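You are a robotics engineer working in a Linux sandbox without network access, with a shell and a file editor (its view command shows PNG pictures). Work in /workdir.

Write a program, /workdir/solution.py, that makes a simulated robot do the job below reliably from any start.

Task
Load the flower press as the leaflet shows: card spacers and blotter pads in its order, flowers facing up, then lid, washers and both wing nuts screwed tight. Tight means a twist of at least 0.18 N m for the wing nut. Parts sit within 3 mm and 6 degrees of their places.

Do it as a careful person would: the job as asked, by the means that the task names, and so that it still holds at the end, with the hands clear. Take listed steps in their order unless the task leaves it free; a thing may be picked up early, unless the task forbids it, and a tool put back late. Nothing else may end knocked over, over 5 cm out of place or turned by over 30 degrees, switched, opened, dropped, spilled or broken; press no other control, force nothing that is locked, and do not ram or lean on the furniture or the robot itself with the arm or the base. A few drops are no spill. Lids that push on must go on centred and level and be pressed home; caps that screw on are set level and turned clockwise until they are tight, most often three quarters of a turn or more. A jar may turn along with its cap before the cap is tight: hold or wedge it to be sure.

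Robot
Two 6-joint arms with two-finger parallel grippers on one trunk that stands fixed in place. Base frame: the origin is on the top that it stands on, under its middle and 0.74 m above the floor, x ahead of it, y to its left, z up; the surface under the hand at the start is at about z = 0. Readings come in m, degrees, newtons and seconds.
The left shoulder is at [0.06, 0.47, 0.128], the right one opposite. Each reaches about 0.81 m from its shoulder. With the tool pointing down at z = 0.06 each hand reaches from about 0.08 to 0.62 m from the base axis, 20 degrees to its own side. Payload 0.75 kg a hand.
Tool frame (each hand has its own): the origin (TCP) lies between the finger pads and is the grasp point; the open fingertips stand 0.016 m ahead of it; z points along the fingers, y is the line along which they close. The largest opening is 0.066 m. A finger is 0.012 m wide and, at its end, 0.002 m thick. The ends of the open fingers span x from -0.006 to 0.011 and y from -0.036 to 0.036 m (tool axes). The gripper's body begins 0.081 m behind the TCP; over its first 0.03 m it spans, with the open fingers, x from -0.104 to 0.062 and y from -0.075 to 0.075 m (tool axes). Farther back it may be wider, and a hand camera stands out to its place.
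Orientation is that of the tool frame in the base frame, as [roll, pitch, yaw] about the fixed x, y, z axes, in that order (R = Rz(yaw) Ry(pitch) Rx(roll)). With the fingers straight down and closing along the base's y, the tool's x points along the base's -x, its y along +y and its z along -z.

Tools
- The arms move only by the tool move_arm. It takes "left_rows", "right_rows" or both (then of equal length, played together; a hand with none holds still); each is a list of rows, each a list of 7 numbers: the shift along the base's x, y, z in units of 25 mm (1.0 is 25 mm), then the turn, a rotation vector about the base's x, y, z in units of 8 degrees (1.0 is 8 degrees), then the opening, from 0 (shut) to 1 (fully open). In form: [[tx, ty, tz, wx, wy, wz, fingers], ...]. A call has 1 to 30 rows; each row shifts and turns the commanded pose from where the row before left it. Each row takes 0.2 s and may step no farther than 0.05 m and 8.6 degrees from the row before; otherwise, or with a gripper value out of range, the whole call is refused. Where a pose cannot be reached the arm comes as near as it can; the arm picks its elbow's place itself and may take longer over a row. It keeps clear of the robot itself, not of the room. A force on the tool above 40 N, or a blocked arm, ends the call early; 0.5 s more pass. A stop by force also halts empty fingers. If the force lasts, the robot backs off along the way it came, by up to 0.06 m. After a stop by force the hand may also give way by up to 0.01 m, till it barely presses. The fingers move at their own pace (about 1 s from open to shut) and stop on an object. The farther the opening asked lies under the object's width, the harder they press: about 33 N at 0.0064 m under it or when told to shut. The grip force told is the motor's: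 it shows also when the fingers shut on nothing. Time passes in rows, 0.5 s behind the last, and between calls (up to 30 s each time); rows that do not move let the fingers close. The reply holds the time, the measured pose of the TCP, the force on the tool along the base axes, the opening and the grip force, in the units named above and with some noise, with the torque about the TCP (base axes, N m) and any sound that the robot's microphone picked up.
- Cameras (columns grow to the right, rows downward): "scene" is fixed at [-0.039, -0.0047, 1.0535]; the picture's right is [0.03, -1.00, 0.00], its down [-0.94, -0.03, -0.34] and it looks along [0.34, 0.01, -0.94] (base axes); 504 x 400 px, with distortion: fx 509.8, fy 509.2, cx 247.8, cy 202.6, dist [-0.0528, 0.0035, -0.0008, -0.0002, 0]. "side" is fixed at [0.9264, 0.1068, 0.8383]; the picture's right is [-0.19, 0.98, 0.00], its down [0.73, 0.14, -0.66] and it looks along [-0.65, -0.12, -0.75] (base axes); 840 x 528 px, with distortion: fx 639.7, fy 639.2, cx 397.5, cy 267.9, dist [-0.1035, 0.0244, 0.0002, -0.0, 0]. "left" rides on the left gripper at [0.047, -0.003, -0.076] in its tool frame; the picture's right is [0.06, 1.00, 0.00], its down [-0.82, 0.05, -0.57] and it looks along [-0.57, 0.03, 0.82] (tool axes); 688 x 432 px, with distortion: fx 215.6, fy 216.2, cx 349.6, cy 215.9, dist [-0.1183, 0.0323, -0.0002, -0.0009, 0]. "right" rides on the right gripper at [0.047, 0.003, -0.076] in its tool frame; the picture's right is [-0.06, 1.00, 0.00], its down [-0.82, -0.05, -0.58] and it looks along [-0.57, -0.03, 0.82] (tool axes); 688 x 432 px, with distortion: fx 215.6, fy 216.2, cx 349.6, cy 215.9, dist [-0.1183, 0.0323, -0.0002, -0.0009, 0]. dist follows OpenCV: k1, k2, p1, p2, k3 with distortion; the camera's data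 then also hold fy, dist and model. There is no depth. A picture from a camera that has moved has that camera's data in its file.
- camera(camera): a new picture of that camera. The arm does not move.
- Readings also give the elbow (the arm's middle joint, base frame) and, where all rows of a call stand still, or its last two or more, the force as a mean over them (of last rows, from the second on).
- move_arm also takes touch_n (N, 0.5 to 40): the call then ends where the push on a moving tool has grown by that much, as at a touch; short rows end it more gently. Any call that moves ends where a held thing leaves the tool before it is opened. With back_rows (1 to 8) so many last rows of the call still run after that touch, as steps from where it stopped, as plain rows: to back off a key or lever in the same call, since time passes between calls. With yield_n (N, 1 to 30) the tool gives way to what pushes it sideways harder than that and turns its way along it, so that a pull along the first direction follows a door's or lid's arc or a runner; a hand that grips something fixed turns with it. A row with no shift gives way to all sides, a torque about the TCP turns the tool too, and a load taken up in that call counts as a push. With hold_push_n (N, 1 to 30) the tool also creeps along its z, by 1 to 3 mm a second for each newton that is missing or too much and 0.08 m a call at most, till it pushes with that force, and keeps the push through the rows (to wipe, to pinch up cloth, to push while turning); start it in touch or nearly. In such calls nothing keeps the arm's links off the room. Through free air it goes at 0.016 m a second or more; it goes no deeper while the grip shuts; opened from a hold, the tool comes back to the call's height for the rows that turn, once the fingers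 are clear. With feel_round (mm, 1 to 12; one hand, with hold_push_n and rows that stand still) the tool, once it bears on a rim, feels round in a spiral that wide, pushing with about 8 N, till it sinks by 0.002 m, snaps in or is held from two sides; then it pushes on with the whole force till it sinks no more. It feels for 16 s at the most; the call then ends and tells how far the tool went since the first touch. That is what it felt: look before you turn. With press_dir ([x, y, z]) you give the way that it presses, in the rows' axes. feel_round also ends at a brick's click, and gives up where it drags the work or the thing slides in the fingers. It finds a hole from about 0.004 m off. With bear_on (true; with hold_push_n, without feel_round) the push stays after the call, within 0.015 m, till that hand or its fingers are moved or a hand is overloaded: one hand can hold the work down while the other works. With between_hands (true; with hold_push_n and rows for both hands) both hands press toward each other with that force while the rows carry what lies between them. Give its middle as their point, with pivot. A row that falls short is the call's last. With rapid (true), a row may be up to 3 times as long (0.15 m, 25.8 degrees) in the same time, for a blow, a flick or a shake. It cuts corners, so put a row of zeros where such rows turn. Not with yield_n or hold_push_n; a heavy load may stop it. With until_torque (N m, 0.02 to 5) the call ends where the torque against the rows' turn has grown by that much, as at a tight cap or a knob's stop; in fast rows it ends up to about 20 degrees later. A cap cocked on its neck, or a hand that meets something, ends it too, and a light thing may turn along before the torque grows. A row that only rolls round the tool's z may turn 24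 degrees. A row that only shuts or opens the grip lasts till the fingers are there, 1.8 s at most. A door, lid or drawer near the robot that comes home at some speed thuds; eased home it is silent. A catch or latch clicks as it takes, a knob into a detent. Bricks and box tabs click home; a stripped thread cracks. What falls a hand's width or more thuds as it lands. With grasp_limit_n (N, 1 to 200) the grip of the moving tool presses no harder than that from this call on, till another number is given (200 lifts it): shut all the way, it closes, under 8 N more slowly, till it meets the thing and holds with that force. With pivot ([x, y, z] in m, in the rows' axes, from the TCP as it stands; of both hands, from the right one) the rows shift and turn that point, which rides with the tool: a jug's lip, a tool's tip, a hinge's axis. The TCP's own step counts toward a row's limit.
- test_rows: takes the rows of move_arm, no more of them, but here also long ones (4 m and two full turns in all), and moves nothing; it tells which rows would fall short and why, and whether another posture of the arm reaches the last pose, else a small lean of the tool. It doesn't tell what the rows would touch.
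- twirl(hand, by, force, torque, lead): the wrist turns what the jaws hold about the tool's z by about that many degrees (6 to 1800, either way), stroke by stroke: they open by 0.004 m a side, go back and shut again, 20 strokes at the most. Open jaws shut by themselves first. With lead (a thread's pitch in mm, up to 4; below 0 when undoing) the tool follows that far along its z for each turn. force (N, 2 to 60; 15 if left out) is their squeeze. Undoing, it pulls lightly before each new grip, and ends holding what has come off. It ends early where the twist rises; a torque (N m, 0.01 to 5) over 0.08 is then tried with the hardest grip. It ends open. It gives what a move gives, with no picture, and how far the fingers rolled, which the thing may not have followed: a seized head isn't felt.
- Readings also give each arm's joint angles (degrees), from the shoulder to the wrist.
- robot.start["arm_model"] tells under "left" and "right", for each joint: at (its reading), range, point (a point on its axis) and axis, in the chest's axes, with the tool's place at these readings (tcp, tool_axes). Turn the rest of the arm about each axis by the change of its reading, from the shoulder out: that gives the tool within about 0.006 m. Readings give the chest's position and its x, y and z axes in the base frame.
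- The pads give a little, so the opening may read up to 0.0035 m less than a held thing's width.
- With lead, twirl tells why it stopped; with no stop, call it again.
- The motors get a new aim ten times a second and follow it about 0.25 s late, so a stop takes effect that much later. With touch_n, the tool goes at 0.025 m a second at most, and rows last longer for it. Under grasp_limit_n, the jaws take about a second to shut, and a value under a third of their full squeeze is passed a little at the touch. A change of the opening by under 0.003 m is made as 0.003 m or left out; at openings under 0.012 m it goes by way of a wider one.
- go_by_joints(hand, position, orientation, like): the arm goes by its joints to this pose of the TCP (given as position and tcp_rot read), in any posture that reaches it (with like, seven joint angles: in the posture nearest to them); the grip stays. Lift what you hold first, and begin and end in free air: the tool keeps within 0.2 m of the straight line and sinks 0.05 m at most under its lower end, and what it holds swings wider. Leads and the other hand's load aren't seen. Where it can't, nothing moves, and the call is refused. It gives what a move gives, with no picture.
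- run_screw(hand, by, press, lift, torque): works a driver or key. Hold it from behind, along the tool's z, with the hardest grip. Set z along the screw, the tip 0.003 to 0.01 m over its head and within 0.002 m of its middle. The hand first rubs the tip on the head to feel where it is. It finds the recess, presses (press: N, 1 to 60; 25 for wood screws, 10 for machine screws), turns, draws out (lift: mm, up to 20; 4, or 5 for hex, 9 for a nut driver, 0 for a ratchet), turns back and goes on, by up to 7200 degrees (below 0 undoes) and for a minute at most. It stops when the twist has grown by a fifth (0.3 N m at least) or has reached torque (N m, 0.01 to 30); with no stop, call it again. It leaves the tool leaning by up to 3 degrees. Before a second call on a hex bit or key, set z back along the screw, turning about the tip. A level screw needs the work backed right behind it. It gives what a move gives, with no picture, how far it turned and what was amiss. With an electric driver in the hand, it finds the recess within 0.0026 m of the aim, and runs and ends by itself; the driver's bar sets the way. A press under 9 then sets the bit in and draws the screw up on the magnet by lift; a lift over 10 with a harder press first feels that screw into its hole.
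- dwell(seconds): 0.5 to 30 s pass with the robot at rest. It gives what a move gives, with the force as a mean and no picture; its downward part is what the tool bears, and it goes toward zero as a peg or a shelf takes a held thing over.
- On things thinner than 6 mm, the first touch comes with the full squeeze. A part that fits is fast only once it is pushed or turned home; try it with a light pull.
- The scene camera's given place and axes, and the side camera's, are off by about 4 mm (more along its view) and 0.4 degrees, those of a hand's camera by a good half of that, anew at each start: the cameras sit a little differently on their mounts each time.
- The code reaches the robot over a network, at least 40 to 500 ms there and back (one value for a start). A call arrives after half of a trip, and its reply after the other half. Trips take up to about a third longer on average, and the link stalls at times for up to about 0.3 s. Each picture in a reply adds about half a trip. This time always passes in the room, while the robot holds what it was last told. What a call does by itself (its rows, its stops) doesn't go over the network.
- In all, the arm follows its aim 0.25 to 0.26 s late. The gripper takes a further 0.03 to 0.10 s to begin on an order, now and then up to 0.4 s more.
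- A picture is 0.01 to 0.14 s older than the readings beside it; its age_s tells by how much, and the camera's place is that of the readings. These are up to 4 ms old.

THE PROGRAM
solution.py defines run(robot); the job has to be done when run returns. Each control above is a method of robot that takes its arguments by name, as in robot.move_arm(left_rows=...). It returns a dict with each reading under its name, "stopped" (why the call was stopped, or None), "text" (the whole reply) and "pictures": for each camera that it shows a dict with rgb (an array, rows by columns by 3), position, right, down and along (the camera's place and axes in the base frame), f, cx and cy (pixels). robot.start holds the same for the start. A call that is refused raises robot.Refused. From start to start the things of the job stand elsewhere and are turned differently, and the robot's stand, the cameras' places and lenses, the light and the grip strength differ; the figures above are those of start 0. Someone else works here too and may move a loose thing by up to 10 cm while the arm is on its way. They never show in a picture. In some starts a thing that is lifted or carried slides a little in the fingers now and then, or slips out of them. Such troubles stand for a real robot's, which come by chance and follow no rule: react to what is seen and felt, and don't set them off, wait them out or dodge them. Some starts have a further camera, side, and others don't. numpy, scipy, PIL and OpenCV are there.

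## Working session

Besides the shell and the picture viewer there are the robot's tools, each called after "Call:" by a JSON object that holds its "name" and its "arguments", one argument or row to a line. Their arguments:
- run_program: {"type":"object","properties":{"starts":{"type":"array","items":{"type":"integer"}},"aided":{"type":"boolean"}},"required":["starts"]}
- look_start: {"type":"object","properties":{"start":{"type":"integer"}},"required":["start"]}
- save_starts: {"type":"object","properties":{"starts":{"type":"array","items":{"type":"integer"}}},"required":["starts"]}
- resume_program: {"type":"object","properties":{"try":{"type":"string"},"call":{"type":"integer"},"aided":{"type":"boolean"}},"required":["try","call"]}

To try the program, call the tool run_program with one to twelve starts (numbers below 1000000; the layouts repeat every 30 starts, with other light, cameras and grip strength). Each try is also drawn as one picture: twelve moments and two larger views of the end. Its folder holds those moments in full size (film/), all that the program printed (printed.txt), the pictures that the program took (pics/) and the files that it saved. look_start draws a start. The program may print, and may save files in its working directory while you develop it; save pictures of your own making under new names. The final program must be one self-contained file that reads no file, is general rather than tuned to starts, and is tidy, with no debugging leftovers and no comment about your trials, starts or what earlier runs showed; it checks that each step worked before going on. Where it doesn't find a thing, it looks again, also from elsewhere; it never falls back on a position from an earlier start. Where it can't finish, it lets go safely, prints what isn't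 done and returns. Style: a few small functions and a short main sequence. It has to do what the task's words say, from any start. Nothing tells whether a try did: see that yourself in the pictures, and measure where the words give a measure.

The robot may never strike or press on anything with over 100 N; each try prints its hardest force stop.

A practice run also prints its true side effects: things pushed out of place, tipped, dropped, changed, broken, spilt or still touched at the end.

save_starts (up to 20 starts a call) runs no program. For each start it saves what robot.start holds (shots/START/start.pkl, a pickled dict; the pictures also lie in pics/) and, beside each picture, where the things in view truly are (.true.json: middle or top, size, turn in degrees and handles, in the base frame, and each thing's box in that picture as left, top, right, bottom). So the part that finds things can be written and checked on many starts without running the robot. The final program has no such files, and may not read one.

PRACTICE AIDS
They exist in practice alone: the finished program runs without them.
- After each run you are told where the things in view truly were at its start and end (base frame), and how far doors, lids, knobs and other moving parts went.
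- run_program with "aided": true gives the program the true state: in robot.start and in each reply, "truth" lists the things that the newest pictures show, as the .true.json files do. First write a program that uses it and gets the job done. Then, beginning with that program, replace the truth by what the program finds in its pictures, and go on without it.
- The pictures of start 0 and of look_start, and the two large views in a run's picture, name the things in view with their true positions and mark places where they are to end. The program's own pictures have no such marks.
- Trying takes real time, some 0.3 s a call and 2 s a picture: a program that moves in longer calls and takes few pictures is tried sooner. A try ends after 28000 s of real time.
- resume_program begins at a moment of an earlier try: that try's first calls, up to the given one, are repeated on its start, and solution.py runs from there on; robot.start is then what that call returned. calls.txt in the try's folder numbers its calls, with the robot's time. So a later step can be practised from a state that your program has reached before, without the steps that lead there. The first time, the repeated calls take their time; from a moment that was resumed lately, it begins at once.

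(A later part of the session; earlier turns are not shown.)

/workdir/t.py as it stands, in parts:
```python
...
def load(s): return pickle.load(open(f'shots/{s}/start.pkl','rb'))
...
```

```bash
cd /workdir; ls runs/004_start0 runs/004_start0/*/; cut -c1-330 runs/004_start0/printed.txt | head -48; head -5 runs/004_start0/calls.txt | cut -c1-300
```

```text
runs/004_start0:
calls.txt
film
film.png
log.pkl
pics
printed.txt
solution.py

runs/004_start0/film/:
00_0s.png
01_6s.png
02_6s.png
03_12s.png
04_12s.png
05_18s.png
06_18s.png
07_26s.png
08_26s.png
09_32s.png
10_32s.png
11_33s.png

runs/004_start0/pics/:
000_left.json
000_left.png
000_right.json
000_right.png
000_scene.json
000_scene.png
000_side.json
000_side.png
003_right.json
003_right.png
006_right.json
006_right.png
008_right.json
008_right.png
010_right.json
010_right.png
013_right.json
013_right.png
015_right.json
015_right.png
017_right.json
017_right.png
020_right.json
020_right.png
022_right.json
022_right.png
024_right.json
024_right.png
027_right.json
027_right.png
029_right.json
029_right.png
031_right.json
031_right.png
034_right.json
034_right.png
036_right.json
036_right.png
['Refused', 'start']
[{'name': 'card spacer', 'centre': [0.342, 0.285, 0.022], 'size': [0.17, 0.048, 0.004], 'yaw': -90.0, 'tilt': 0, 'foot_top_z': [0.02, 0.024]}, {'name': 'blotter pad', 'centre': [0.419, -0.295, 0.022], 'size': [0.17, 0.048, 0.004], 'yaw': -90.0, 'tilt': 0, 'foot_top_z': [0.02, 0.024]}]
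left t 2.0 real 1.98 cmd [0.3  0.35 0.2 ] err mm [-0.1 -0.5  3.3] deg [-0.1  0.2 -0.2] F [1.6, -0.8, 1.1] None [] [26.6, -16.8, 0.0, 112.4, 0.2, 84.6, 26.3]
time: 2.0
left_position: [0.2999, 0.3495, 0.2033]
left_tcp_rot: [-179.9, -0.2, 179.8]
left_force: [1.6, -0.8, 1.1]
left_mean force: [1.18, -0.92, 0.4]
left_torque: [0.04, 0.02, 0.03]
left_width: 0.066
left_gripper_force: 0.1
left_joint angles: [26.6, -16.8, 0.0, 112.4, 0.2, 84.6, 26.3]
left_elbow: [0.033, 0.483, 0.432]
right_position: [0.3428, -0.0781, 0.2216]
right_tcp_rot: [-178.8, -0.8, -179.5]
right_force: [-0.8, -2.1, -0.3]
right_mean force: [-0.86, -1.0, -0.66]
right_torque: [0.05, 0.0, 0.01]
right_width: 0.066
right_gripper_force: 0.1
right_joint angles: [54.2, 28.1, 0.0, 50.9, -0.1, 102.4, 53.7]
right_elbow: [0.173, -0.3129, 0.3649]
left joints allow a turn about the tool's z of: [200.0, -150.0]
chest position: [0.0002, -0.0001, 0.128]
chest axes: [[1.0, 0.0, 0.0], [0.0, 1.0, 0.0], [0.0, 0.0, 1.0]]
right t 4.0 real 1.81 cmd [ 0.25  -0.005  0.15 ] err mm [-4.3 -1.1  7.6] deg [ 0.6 -0.7  0.3] F [1.3, 0.3, 0.9] None [] [68.3, 28.9, 0.0, 62.0, -0.4, 88.4, 68.0]
cam real 1.51 ['stopped', 'text', 'taken', 'truth', 'pictures']
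right t 5.8 real 1.92 cmd [0.23 0.   0.06] err mm [ 0.6 -3.4  7.8] deg [ 0.6 -0.7  0. ] F [0.5, 0.4, 0.0] None [] [70.1, 31.3, 0.0, 75.3, -0.4, 72.6, 70.1]
cam real 1.77 ['stopped', 'text', 'taken', 'truth', 'pictures']
right t 7.3 real 1.27 cmd [0.212 0.    0.035] err mm [ 2.5 -4.7  7.7] deg [ 0.6 -0.7  0.1] F [0.5, -0.4, 1.1] None [] [71.8, 31.7, 0.0, 79.8, -0.5, 67.8, 71.9]
cam real 1.28 ['stopped', 'text', 'taken', 'truth', 'pictures']
right t 8.9 real 1.51 cmd [0.212 0.    0.1  ] err mm [ -0.3  -7.5 -10.2] deg [-1.5 -0.1 -0. ] F [-0.6, 0.7, -1.9] None [] [72.1, 29.6, 0.0, 73.9, -0.5, 77.9, 72.1]
cam real 1.31 ['stopped', 'text', 'taken', 'truth', 'pictures']
right t 12.4 real 3.12 cmd [0.212 0.    0.1  ] err mm [-3.3 -5.3 -1.9] deg [-1.   1.7 -0.1] F [-0.3, -0.5, -1.3] None [] [71.7, 29.5, 0.0, 72.4, 1.3, 79.6, -18.5]
cam real 2.05 ['stopped', 'text', 'taken', 'truth', 'pictures']
right t 14.0 real 1.63 cmd [0.212 0.    0.04 ] err mm [-1.  -1.5  5.4] deg [ 0.3  1.2 -0.1] F [-0.1, -0.3, 1.0] None [] [71.7, 32.5, 0.0, 77.8, 1.3, 69.9, -18.8]
cam real 1.41 ['stopped', 'text', 'taken', 'truth', 'pictures']
right t 15.7 real 1.9 cmd [0.212 0.    0.12 ] err mm [ -2.8  -4.  -13.4] deg [-1.8  2.1  0.3] F [-0.3, 1.0, -1.5] None [] [71.7, 30.1, 0.0, 69.7, 1.4, 82.6, -18.8]
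cam real 1.43 ['stopped', 'text', 'taken', 'truth', 'pictures']
right t 17.7 real 2.07 cmd [ 0.33  -0.005  0.15 ] err mm [-1.9 -1.8 -0.3] deg [-0.4  1.9 -0.3] F [-2.7, -3.9, -2.2] None [] [59.4, 41.1, 0.0, 42.3, 1.4, 98.0, -30.1]
cam real 1.86 ['stopped', 'text', 'taken', 'truth', 'pictures']
right t 19.1 real 1.51 cmd [ 0.33  -0.005  0.11 ] err mm [-2.1 -2.5 -9.3] deg [-1.2  2.4 -0.3] F [2.8, 5.6, -0.7] None [] [59.4, 41.3, 0.0, 51.4, 1.4, 89.6, -30.4]
cam real 1.38 ['stopped', 'text', 'taken', 'truth', 'pictures']
right t 22.6 real 3.22 cmd [ 0.33  -0.005  0.11 ] err mm [-0.1 -3.9 -8.9] deg [-0.8  0.4  0. ] F [2.8, 3.8, -0.1] None [] [59.6, 39.9, 0.0, 53.8, 0.0, 87.2, 59.6]
cam real 1.34 ['stopped', 'text', 'taken', 'truth', 'pictures']
right t 26.0 real 2.97 cmd [ 0.33  -0.005  0.11 ] err mm [ 1.  -4.   0.4] deg [-2.2 -0.6 -0.2] F [-1.4, -3.0, -0.4] None [] [60.2, 40.5, 0.0, 50.9, -1.6, 90.2, 150.3]
cam real 2.64 ['stopped', 'text', 'taken', 'truth', 'pictures']
right t 28.3 real 2.74 cmd [ 0.41  -0.152  0.11 ] err mm [-0.5 -0.1 -7.2] deg [-2.4  0.3 -0.3] F [3.3, 2.1, 1.0] None [] [42.9, 26.3, 0.0, 76.7, -1.5, 78.7, 133.5]
1 2.0 s move_arm
2 4.0 s move_arm
3 4.0 s camera
4 5.8 s move_arm
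5 5.9 s camera
```

```bash
cd /workdir; cat > mm.py <<'E'
import sys,glob,numpy as np,cv2
from PIL import Image
# usage: mm.py out cols scale files...
out,cols,sc=sys.argv[1],int(sys.argv[2]),float(sys.argv[3]); fs=sys.argv[4:]
ims=[]
for f in fs:
    im=np.array(Image.open(f).convert('RGB')); im=cv2.resize(im,None,fx=sc,fy=sc,interpolation=cv2.INTER_AREA if sc<1 else cv2.INTER_CUBIC)
    cv2.putText(im,f.split('/')[-1][:-4],(3,14),0,0.5,(255,255,0),1); ims.append(im)
H=max(i.shape[0] for i in ims);W=max(i.shape[1] for i in ims)
rows=(len(ims)+cols-1)//cols
c=np.zeros((rows*H,cols*W,3),np.uint8)
for k,im in enumerate(ims): c[k//cols*H:k//cols*H+im.shape[0],k%cols*W:k%cols*W+im.shape[1]]=im
Image.fromarray(c).save(out)
E
cd runs/004_start0/pics; python3 /workdir/mm.py /workdir/v/a.png 3 0.95 0{03,06,08,13,15,20,22,24,27,29,31,36}_right.png
```

```text
(no output)
```

View /workdir/v/a.png

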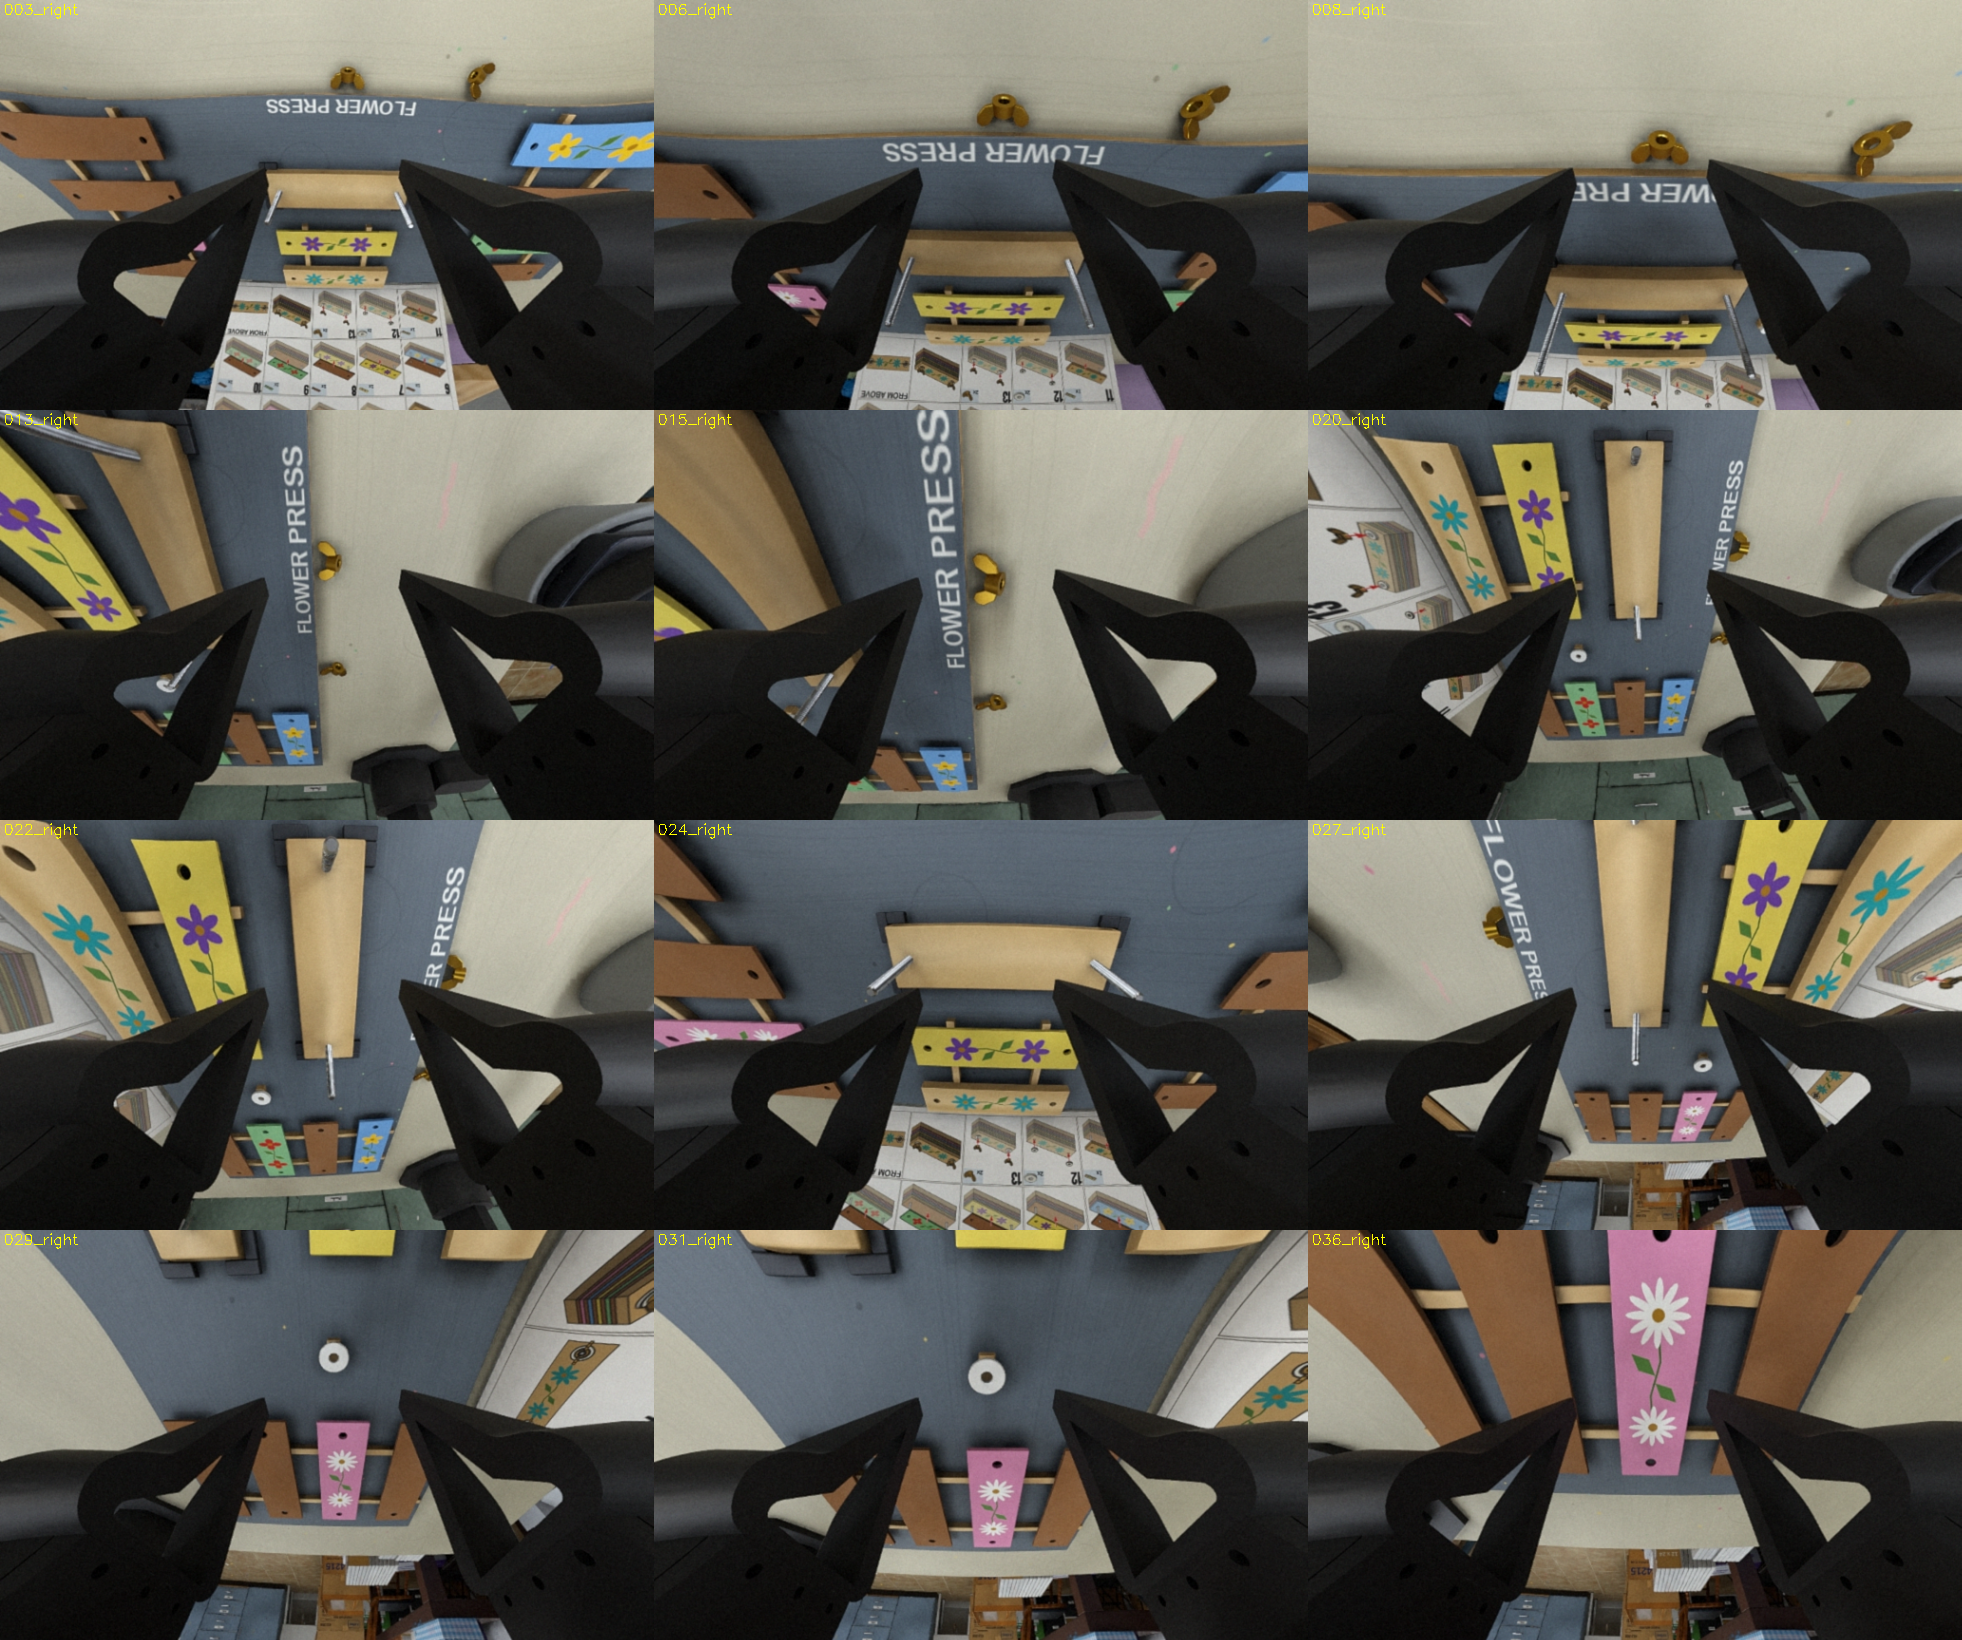

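```bash
cd /workdir; cat > crop.py <<'E'
import sys,numpy as np,cv2
from PIL import Image
# usage: crop.py out cols half scale file:x:y ...
out,cols,h,sc=sys.argv[1],int(sys.argv[2]),int(sys.argv[3]),float(sys.argv[4])
ims=[]
for a in sys.argv[5:]:
    f,x,y=a.split(':'); im=np.array(Image.open(f).convert('RGB'))
    im=cv2.getRectSubPix(im,(2*h+1,2*h+1),(float(x),float(y)))
    im=cv2.resize(im,None,fx=sc,fy=sc,interpolation=cv2.INTER_CUBIC); cv2.putText(im,f.split('/')[-1][:-4],(3,14),0,0.5,(255,255,0),1); ims.append(im)
H,W=ims[0].shape[:2];rows=(len(ims)+cols-1)//cols
c=np.zeros((rows*H,cols*W,3),np.uint8)
for k,im in enumerate(ims): c[k//cols*H:k//cols*H+H,k%cols*W:k%cols*W+W]=im
Image.fromarray(c).save(out)
E
cd runs/004_start0/pics; python3 /workdir/crop.py /workdir/v/a.png 4 45 4.4 008_right.png:371:155 008_right.png:605:155 015_right.png:352:178 006_right.png:367:116 031_right.png:350:155 022_right.png:347:45 022_right.png:347:260 006_right.png:578:116
```

```text
(no output)
```

View /workdir/v/a.png

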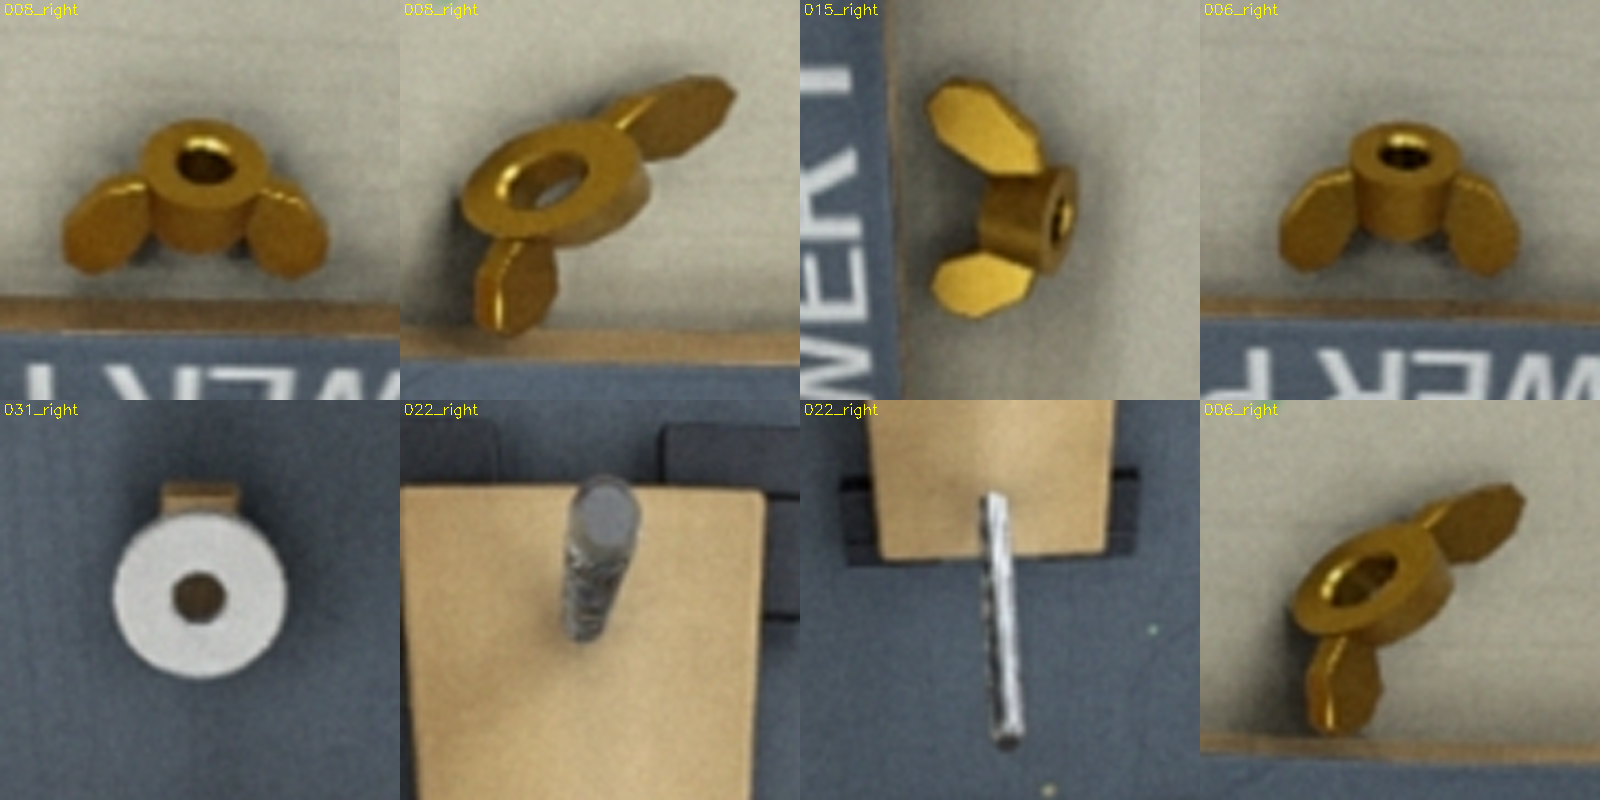

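```bash
cd /workdir; cat > solution.py <<'E'
import numpy as np, pickle, time
from scipy.spatial.transform import Rotation as Rot
LOG=[]
def pose(r,h): return np.array(r[h+'_position']), Rot.from_euler('xyz',r[h+'_tcp_rot'],degrees=True)
def down(yaw,tilt=0): return Rot.from_euler('xyz',[180,0,180+yaw],degrees=True)*Rot.from_euler('y',tilt,degrees=True)
def run(robot):
    r=robot.start
    cmd={h:pose(r,h) for h in('left','right')}
    LOG.append(dict(kind='start',r={k:v for k,v in r.items()}))
    def go(h,p,R,g=1.0,hold=2):
        p0,R0=cmd[h]; d=np.array(p)-p0; w=(R*R0.inv()).as_rotvec(degrees=True)
        n=int(max(np.ceil(np.linalg.norm(d)/0.03),np.ceil(np.linalg.norm(w)/8),1))
        rows=[list(d/n/0.025)+list(w/n/8)+[g]]*n+[[0]*6+[g]]*hold
        r=robot.move_arm(**{h+'_rows':[list(map(float,x)) for x in rows]})
        cmd[h]=(np.array(p),R)
        LOG.append(dict(kind='move',h=h,p=np.array(p),R=R.as_matrix(),r=r))
        return r
    def shot(c):
        r=robot.camera(camera=c); LOG.append(dict(kind='shot',h=c,r=r)); return r
    b=np.array([t for t in r['truth'] if t['name']=='press base'][0]['centre']); b[2]=0
    rng=np.random.default_rng(1)
    go('left',[0.25,0.40,0.2],down(0))
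    print(robot.test_rows(right_rows=[[0,0,0,0,0,0,1]])['text'])
    c=b+[0,-0.02,0.125]
    for R0 in (down(-90,20),):
        go('right',c+[0,-0.05,0.05],down(-45,10)); shot('right')
        go('right',c,R0); shot('right')
        for i in range(36):
            s=0.012 if i<20 else 0.02
            go('right',c+rng.uniform(-1,1,3)*[s,s,0.012],Rot.from_rotvec(rng.uniform(-1,1,3)*(1.5 if i<20 else 4),degrees=True)*R0,hold=1); shot('right')
        r=robot.dwell(seconds=3); LOG.append(dict(kind='dwell',r=r)); shot('right')
    for dp,y,t in [([0.05,-0.1,0.14],-90,0),([0.0,-0.28,0.12],-90,20),([0.1,-0.28,0.10],-90,0),([0.05,-0.28,0.15],-45,10),([0,-0.2,0.15],0,0),([-0.05,-0.2,0.15],45,0),([0,-0.1,0.15],90,0),([0,-0.06,0.15],90,20),([0,-0.28,0.15],90,10),([-0.05,-0.05,0.12],0,0),([-0.05,-0.05,0.12],0,-20),([-0.05,-0.1,0.12],0,20)]:
        go('right',b+dp,down(y,t)); shot('right')
    for g in (0.75,0.5,0.25,0.0):
        go('right',*cmd['right'],g=g,hold=5); shot('right')
    pickle.dump(LOG,open('log.pkl','wb'))
E
```

```text
(no output)
```

Call:
{"name": "run_program", "arguments": {
  "starts": [0,1,17],
  "aided": true
}}

```text
start 0: the program ran to its end; ended at 85 s after 112 calls; force stops 0; side effects: none; picture: runs/005_start0/film.png
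truly, at the start (base frame, m): card spacer middle [0.342, 0.285, 0.022], turned -90.0 degrees; blotter pad middle [0.419, -0.295, 0.022], turned -90.0 degrees; card spacer middle [0.265, -0.295, 0.022], turned -90.0 degrees; blotter pad middle [0.265, 0.285, 0.022], turned -90.0 degrees; card spacer middle [0.496, 0.285, 0.022], turned -90.0 degrees; blotter pad middle [0.42, -0.005, 0.022], turned -90.0 degrees; card spacer middle [0.342, -0.295, 0.022], turned -90.0 degrees; blotter pad middle [0.419, 0.285, 0.022], turned -90.0 degrees; card spacer middle [0.496, -0.295, 0.022], turned -90.0 degrees; press lid middle [0.498, -0.005, 0.025], turned -90.0 degrees; nylon washer middle [0.41, 0.142, 0.022], turned -90.0 degrees; nylon washer middle [0.41, -0.152, 0.022], turned -90.0 degrees; wing nut middle [0.205, 0.136, 0.006], turned 159.0 degrees; wing nut middle [0.212, 0.001, 0.005], turned -90.0 degrees; press base middle [0.33, -0.005, 0.049], turned -90.0 degrees; flower press board middle [0.38, -0.005, 0.01], turned -90.0 degrees
truly, at the end (base frame, m): card spacer middle [0.342, 0.285, 0.022], turned -90.0 degrees; blotter pad middle [0.419, -0.295, 0.022], turned -90.0 degrees; card spacer middle [0.265, -0.295, 0.022], turned -90.0 degrees; blotter pad middle [0.265, 0.285, 0.022], turned -90.0 degrees; card spacer middle [0.496, 0.285, 0.022], turned -90.0 degrees; blotter pad middle [0.42, -0.005, 0.022], turned -90.0 degrees; card spacer middle [0.342, -0.295, 0.022], turned -90.0 degrees; blotter pad middle [0.419, 0.285, 0.022], turned -90.0 degrees; card spacer middle [0.496, -0.295, 0.022], turned -90.0 degrees; press lid middle [0.498, -0.005, 0.025], turned -90.0 degrees; nylon washer middle [0.41, 0.142, 0.022], turned -90.0 degrees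; nylon washer middle [0.41, -0.152, 0.022], turned -90.0 degrees; wing nut middle [0.205, 0.136, 0.006], turned 159.0 degrees; wing nut middle [0.212, 0.001, 0.005], turned -90.0 degrees; press base middle [0.33, -0.005, 0.049], turned -90.0 degrees; flower press board middle [0.38, -0.005, 0.01], turned -90.0 degrees
every row is in reach

start 1: the program ran to its end; ended at 117 s after 112 calls; force stops 0; side effects: none; picture: runs/005_start1/film.png
truly, at the start (base frame, m): card spacer middle [0.342, 0.235, 0.022], turned -90.0 degrees; blotter pad middle [0.419, -0.345, 0.022], turned -90.0 degrees; card spacer middle [0.265, -0.345, 0.022], turned -90.0 degrees; blotter pad middle [0.265, 0.235, 0.022], turned -90.0 degrees; card spacer middle [0.496, 0.235, 0.022], turned -90.0 degrees; blotter pad middle [0.42, -0.055, 0.022], turned -90.0 degrees; card spacer middle [0.342, -0.345, 0.022], turned -90.0 degrees; blotter pad middle [0.419, 0.235, 0.022], turned -90.0 degrees; card spacer middle [0.496, -0.345, 0.022], turned -90.0 degrees; press lid middle [0.498, -0.055, 0.025], turned -90.0 degrees; nylon washer middle [0.41, 0.092, 0.022], turned -90.0 degrees; nylon washer middle [0.41, -0.202, 0.022], turned -90.0 degrees; wing nut middle [0.196, -0.129, 0.006], turned -163.0 degrees; wing nut middle [0.244, -0.075, 0.017], turned 98.0 degrees; press base middle [0.33, -0.055, 0.049], turned -90.0 degrees; flower press board middle [0.38, -0.055, 0.01], turned -90.0 degrees
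truly, at the end (base frame, m): card spacer middle [0.342, 0.235, 0.022], turned -90.0 degrees; blotter pad middle [0.419, -0.345, 0.022], turned -90.0 degrees; card spacer middle [0.265, -0.345, 0.022], turned -90.0 degrees; blotter pad middle [0.265, 0.235, 0.022], turned -90.0 degrees; card spacer middle [0.496, 0.235, 0.022], turned -90.0 degrees; blotter pad middle [0.42, -0.055, 0.022], turned -90.0 degrees; card spacer middle [0.342, -0.345, 0.022], turned -90.0 degrees; blotter pad middle [0.419, 0.235, 0.022], turned -90.0 degrees; card spacer middle [0.496, -0.345, 0.022], turned -90.0 degrees; press lid middle [0.498, -0.055, 0.025], turned -90.0 degrees; nylon washer middle [0.41, 0.092, 0.022], turned -90.0 degrees; nylon washer middle [0.41, -0.202, 0.022], turned -90.0 degrees; wing nut middle [0.196, -0.129, 0.006], turned -163.0 degrees; wing nut middle [0.244, -0.075, 0.017], turned 98.0 degrees; press base middle [0.33, -0.055, 0.049], turned -90.0 degrees; flower press board middle [0.38, -0.055, 0.01], turned -90.0 degrees
every row is in reach

start 17: the program ran to its end; ended at 100 s after 112 calls; force stops 0; side effects: none; picture: runs/005_start17/film.png
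truly, at the start (base frame, m): card spacer middle [0.292, 0.235, 0.022], turned -90.0 degrees; blotter pad middle [0.369, -0.345, 0.022], turned -90.0 degrees; card spacer middle [0.215, -0.345, 0.022], turned -90.0 degrees; blotter pad middle [0.215, 0.235, 0.022], turned -90.0 degrees; card spacer middle [0.446, 0.235, 0.022], turned -90.0 degrees; blotter pad middle [0.37, -0.055, 0.022], turned -90.0 degrees; card spacer middle [0.292, -0.345, 0.022], turned -90.0 degrees; blotter pad middle [0.369, 0.235, 0.022], turned -90.0 degrees; card spacer middle [0.446, -0.345, 0.022], turned -90.0 degrees; press lid middle [0.448, -0.055, 0.025], turned -90.0 degrees; nylon washer middle [0.36, 0.092, 0.022], turned -90.0 degrees; nylon washer middle [0.36, -0.202, 0.022], turned -90.0 degrees; wing nut middle [0.147, 0.051, 0.006], turned -172.0 degrees; wing nut middle [0.133, -0.228, 0.006], turned -138.0 degrees; press base middle [0.28, -0.055, 0.049], turned -90.0 degrees; flower press board middle [0.33, -0.055, 0.01], turned -90.0 degrees
truly, at the end (base frame, m): card spacer middle [0.292, 0.235, 0.022], turned -90.0 degrees; blotter pad middle [0.369, -0.345, 0.022], turned -90.0 degrees; card spacer middle [0.215, -0.345, 0.022], turned -90.0 degrees; blotter pad middle [0.215, 0.235, 0.022], turned -90.0 degrees; card spacer middle [0.446, 0.235, 0.022], turned -90.0 degrees; blotter pad middle [0.37, -0.055, 0.022], turned -90.0 degrees; card spacer middle [0.292, -0.345, 0.022], turned -90.0 degrees; blotter pad middle [0.369, 0.235, 0.022], turned -90.0 degrees; card spacer middle [0.446, -0.345, 0.022], turned -90.0 degrees; press lid middle [0.448, -0.055, 0.025], turned -90.0 degrees; nylon washer middle [0.36, 0.092, 0.022], turned -90.0 degrees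; nylon washer middle [0.36, -0.202, 0.022], turned -90.0 degrees; wing nut middle [0.147, 0.051, 0.006], turned -172.0 degrees; wing nut middle [0.133, -0.228, 0.006], turned -138.0 degrees; press base middle [0.28, -0.055, 0.049], turned -90.0 degrees; flower press board middle [0.33, -0.055, 0.01], turned -90.0 degrees
every row is in reach
```

```bash
cd /workdir; ls runs; cat runs/*5_start0/printed.txt
```

```text
003_start7
004_start0
005_start0
005_start1
005_start17
every row is in reach
```

```bash
cd /workdir; mkdir -p an; cat > an/kin.py <<'E'
import numpy as np, pickle
from scipy.spatial.transform import Rotation as Rot
J=[0,1,3,4,5,6]
class Kin:
    def __init__(s,start,h):
        m=start['arm_model'][h]; c=np.array(start['chest position'])
        c=np.array([0,0,0.128])
        s.at=np.radians(np.array(m['at'])[J]); s.pt=np.array(m['point'])[J]+c; s.ax=np.array(m['axis'])[J]; s.ax/=np.linalg.norm(s.ax,axis=1)[:,None]
        s.T0=np.eye(4); s.T0[:3,3]=np.array(m['tcp'])+c; s.T0[:3,:3]=Rot.from_matrix(np.array(m['tool_axes']).T).as_matrix()
    def fk(s,q,jac=False):
        T=np.eye(4); A=[];P=[]
        for a,p,d in zip(s.ax,s.pt,q-s.at):
            A.append(T[:3,:3]@a);P.append(T[:3,:3]@p+T[:3,3])
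            M=np.eye(4); M[:3,:3]=Rot.from_rotvec(a*d).as_matrix(); M[:3,3]=p-M[:3,:3]@p; T=T@M
        T=T@s.T0
        if not jac: return T
        A=np.array(A);P=np.array(P)
        return T,np.vstack([np.cross(A,T[:3,3]-P).T,A.T])
    def ik(s,T,q):
        q=q.copy()
        for i in range(30):
            F,Jm=s.fk(q,True); e=np.r_[T[:3,3]-F[:3,3],Rot.from_matrix(T[:3,:3]@F[:3,:3].T).as_rotvec()]
            if np.abs(e).max()<1e-7: break
            q+=np.linalg.solve(Jm.T@Jm+1e-8*np.eye(6),Jm.T@e)
        return q
def TT(p,R):
    T=np.eye(4);T[:3,3]=p;T[:3,:3]=R;return T
def rd(r,h): return TT(r[h+'_position'],Rot.from_euler('xyz',r[h+'_tcp_rot'],degrees=True).as_matrix())
def qr(r,h): return np.radians(np.array(r[h+'_joint angles'])[J])
E
cat > an/fr.py <<'E'
import sys; sys.path.insert(0,'an')
from kin import *
np.set_printoptions(precision=2,suppress=True,linewidth=200,floatmode='fixed',sign=' ')
for run in sys.argv[1:]:
    L=pickle.load(open(f'runs/{run}/log.pkl','rb')); K=Kin(L[0]['r'],'right')
    qp=qr(L[0]['r'],'right'); qcp=qp
    print(run)
    for e in L:
        if e['kind'] in('move','dwell') and e.get('h','right')=='right':
            r=e['r']; q=K.ik(rd(r,'right'),qr(r,'right'))
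            if e['kind']=='move': qc=K.ik(TT(e['p'],e['R']),q)
            print('dq',np.degrees(q-qp),'lag',np.degrees(qc-q),'rd',np.abs(np.degrees(q-qr(r,'right'))).max().round(2)); qp=q
E
python3 an/fr.py 005_start0 | head -42
```

```text
005_start0
dq [ -1.86  -4.06  16.85   8.58 -14.44  43.03] lag [-0.84 -0.72  0.42  1.31 -0.54 -0.65] rd 0.06
dq [  2.45  -0.44  11.54   2.48 -25.19  44.36] lag [-0.44 -0.75  1.00  2.05 -1.75 -1.61] rd 0.09
dq [ 0.57  0.20  0.02 -0.02 -2.28  0.63] lag [-0.36  0.36  0.90  2.51 -2.23 -2.08] rd 0.05
dq [-1.05 -0.03 -1.48 -0.41  4.87 -0.58] lag [-0.82  0.58 -0.48  2.15 -1.19 -1.88] rd 0.07
dq [ 1.90  0.15  1.79 -0.99 -4.10  1.68] lag [-0.52 -0.57  0.78  2.02 -1.73 -1.58] rd 0.06
dq [-0.60 -1.47  0.74  0.90  2.39 -1.94] lag [-0.94 -1.09  0.96  2.32 -1.45 -2.26] rd 0.05
dq [-0.77  2.43 -3.94 -0.52  0.67 -0.55] lag [-0.87  0.21 -0.04  2.10 -1.38 -2.10] rd 0.07
dq [-0.70 -2.22  4.64  2.35 -1.82 -1.47] lag [-0.97 -1.41  1.38  2.43 -1.84 -2.49] rd 0.06
dq [ 1.82 -0.00 -0.67 -1.63  1.31  2.32] lag [-0.39  0.03  0.06  1.71 -1.55 -1.09] rd 0.06
dq [-1.28 -0.01 -0.25  0.41 -0.06 -0.79] lag [-1.07 -0.70  0.00  2.31 -1.35 -2.27] rd 0.06
dq [ 1.86  0.03 -0.43 -0.71 -1.60  1.69] lag [-0.78 -0.35  0.79  2.33 -2.12 -2.23] rd 0.07
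dq [-1.92 -1.71  2.74  2.37  0.08 -1.41] lag [-0.87 -0.99  0.96  2.20 -1.42 -2.28] rd 0.08
dq [-0.11 -0.00  0.07 -0.24  0.14 -0.10] lag [-0.88 -0.74  1.39  1.99 -2.15 -1.75] rd 0.1
dq [ 1.37  0.21 -1.45 -1.83 -1.01  1.53] lag [-0.55  0.09  0.65  2.17 -2.09 -1.90] rd 0.07
dq [-1.77  3.17 -4.43 -0.02  4.75 -1.87] lag [-0.78  0.29  0.08  2.17 -1.43 -2.28] rd 0.08
dq [ 0.27  0.92 -1.63  0.01 -0.03  1.81] lag [-0.11  0.41 -0.15  1.94 -1.60 -0.85] rd 0.09
dq [-0.40 -2.17  4.30 -0.62 -1.90 -0.57] lag [-0.75 -1.05  0.54  1.96 -1.25 -1.95] rd 0.07
dq [ 0.41 -0.01  0.51 -0.59 -0.82 -0.00] lag [-0.42 -0.41  0.94  1.98 -1.87 -1.68] rd 0.08
dq [ 1.33  0.01  0.72  1.74 -1.83  0.46] lag [-0.45 -0.82  1.42  2.53 -2.04 -1.82] rd 0.17
dq [-1.04  1.06 -4.40 -0.90  3.89  0.45] lag [-0.78  0.08  0.42  2.09 -1.74 -1.68] rd 0.07
dq [-0.72  0.01  2.27 -0.05 -1.94 -2.66] lag [-0.77 -0.21  1.01  1.83 -1.72 -1.93] rd 0.08
dq [ 0.05 -0.75  2.28  0.92 -1.04  0.24] lag [-0.87 -0.99  0.84  2.51 -1.45 -1.80] rd 0.06
dq [ 2.05  1.84 -6.20 -2.48  3.25  4.50] lag [-0.59  0.24  0.30  2.27 -1.71 -1.57] rd 0.11
dq [ 0.30 -4.31  9.98 -0.37 -4.91 -1.39] lag [-0.46 -1.16  1.38  2.38 -2.09 -2.49] rd 0.07
dq [ -3.55   4.85 -10.47   5.99   4.79  -7.43] lag [-0.62  0.69 -0.34  2.09 -1.29 -1.91] rd 0.07
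dq [ 2.51 -1.34  6.61 -6.21 -6.24  8.94] lag [-0.58 -1.38  1.40  2.09 -2.16 -1.63] rd 0.04
dq [ 0.02 -0.10 -0.58  3.24  0.28 -0.26] lag [-0.40 -0.71  0.55  2.54 -1.89 -2.24] rd 0.08
dq [-2.35 -0.81  1.96  0.53 -2.28 -8.03] lag [-0.72 -0.98  0.52  2.52 -1.18 -2.63] rd 0.09
dq [ 1.81 -2.71  4.17  1.92 -0.29 -0.83] lag [-0.33 -0.65  0.34  2.37 -1.09 -2.14] rd 0.06
dq [ -0.00   4.15 -10.12  -3.51   8.47   2.72] lag [-0.16  0.59 -0.51  1.65 -1.10 -1.13] rd 0.11
dq [ 2.61  0.27 -1.53 -0.46  0.89  7.58] lag [-0.52  0.07  0.41  2.02 -1.73 -1.50] rd 0.07
dq [-3.03 -0.20  5.48  3.74 -3.27 -3.48] lag [-0.56 -0.96  0.70  2.39 -1.59 -2.17] rd 0.07
dq [ 0.03 -3.10  4.79 -3.23 -8.57 -1.26] lag [-0.50 -0.97  0.79  2.12 -1.91 -2.13] rd 0.05
dq [-3.37  1.54 -7.53  4.17 11.77 -4.31] lag [-0.43  0.67 -0.40  2.10 -1.08 -2.01] rd 0.07
dq [ 5.67  0.48  1.70 -4.99 -5.42  6.24] lag [-0.61  0.29  1.27  1.92 -1.85 -1.46] rd 0.04
dq [-1.25 -2.34  3.56  2.77  3.05 -2.01] lag [-1.06 -0.87  0.63  2.30 -1.35 -2.31] rd 0.06
dq [ -0.84   5.50 -10.67  -1.25   4.70   2.78] lag [-1.13  0.31  0.23  1.88 -1.65 -1.62] rd 0.07
dq [ 2.54 -2.52  6.40  0.95 -7.14 -0.94] lag [-0.48 -1.51  2.05  2.44 -2.58 -2.63] rd 0.11
dq [-0.00 -0.13  0.17  0.08 -0.12 -0.05] lag [-0.47 -1.38  1.88  2.36 -2.46 -2.59] rd 0.06
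dq [ -7.73   1.89  -8.89 -13.67  23.98  -3.13] lag [-0.69  0.07 -0.21  1.47 -1.11 -0.92] rd 0.09
dq [-25.38 -33.40  51.06  20.86 -25.27 -34.05] lag [-0.70 -0.16  1.25  2.13 -1.07 -2.44] rd 0.08
```

```bash
cd /workdir/runs/005_start1/pics; ls *right.png | tr '\n' ' '; fs=$(ls *right.png | sed -n '3p;41p;42p;47p;53p;56p'); python3 /workdir/mm.py /workdir/v/a.png 3 0.95 $fs
```

```text
000_right.png 005_right.png 007_right.png 009_right.png 012_right.png 014_right.png 016_right.png 018_right.png 021_right.png 023_right.png 025_right.png 028_right.png 030_right.png 032_right.png 034_right.png 037_right.png 039_right.png 041_right.png 044_right.png 046_right.png 048_right.png 050_right.png 053_right.png 055_right.png 057_right.png 060_right.png 062_right.png 064_right.png 067_right.png 069_right.png 071_right.png 074_right.png 076_right.png 078_right.png 081_right.png 083_right.png 085_right.png 088_right.png 090_right.png 093_right.png 095_right.png 098_right.png 100_right.png 103_right.png 105_right.png 108_right.png 110_right.png 113_right.png 115_right.png 118_right.png 120_right.png 122_right.png 125_right.png 127_right.png 130_right.png 132_right.png 
```

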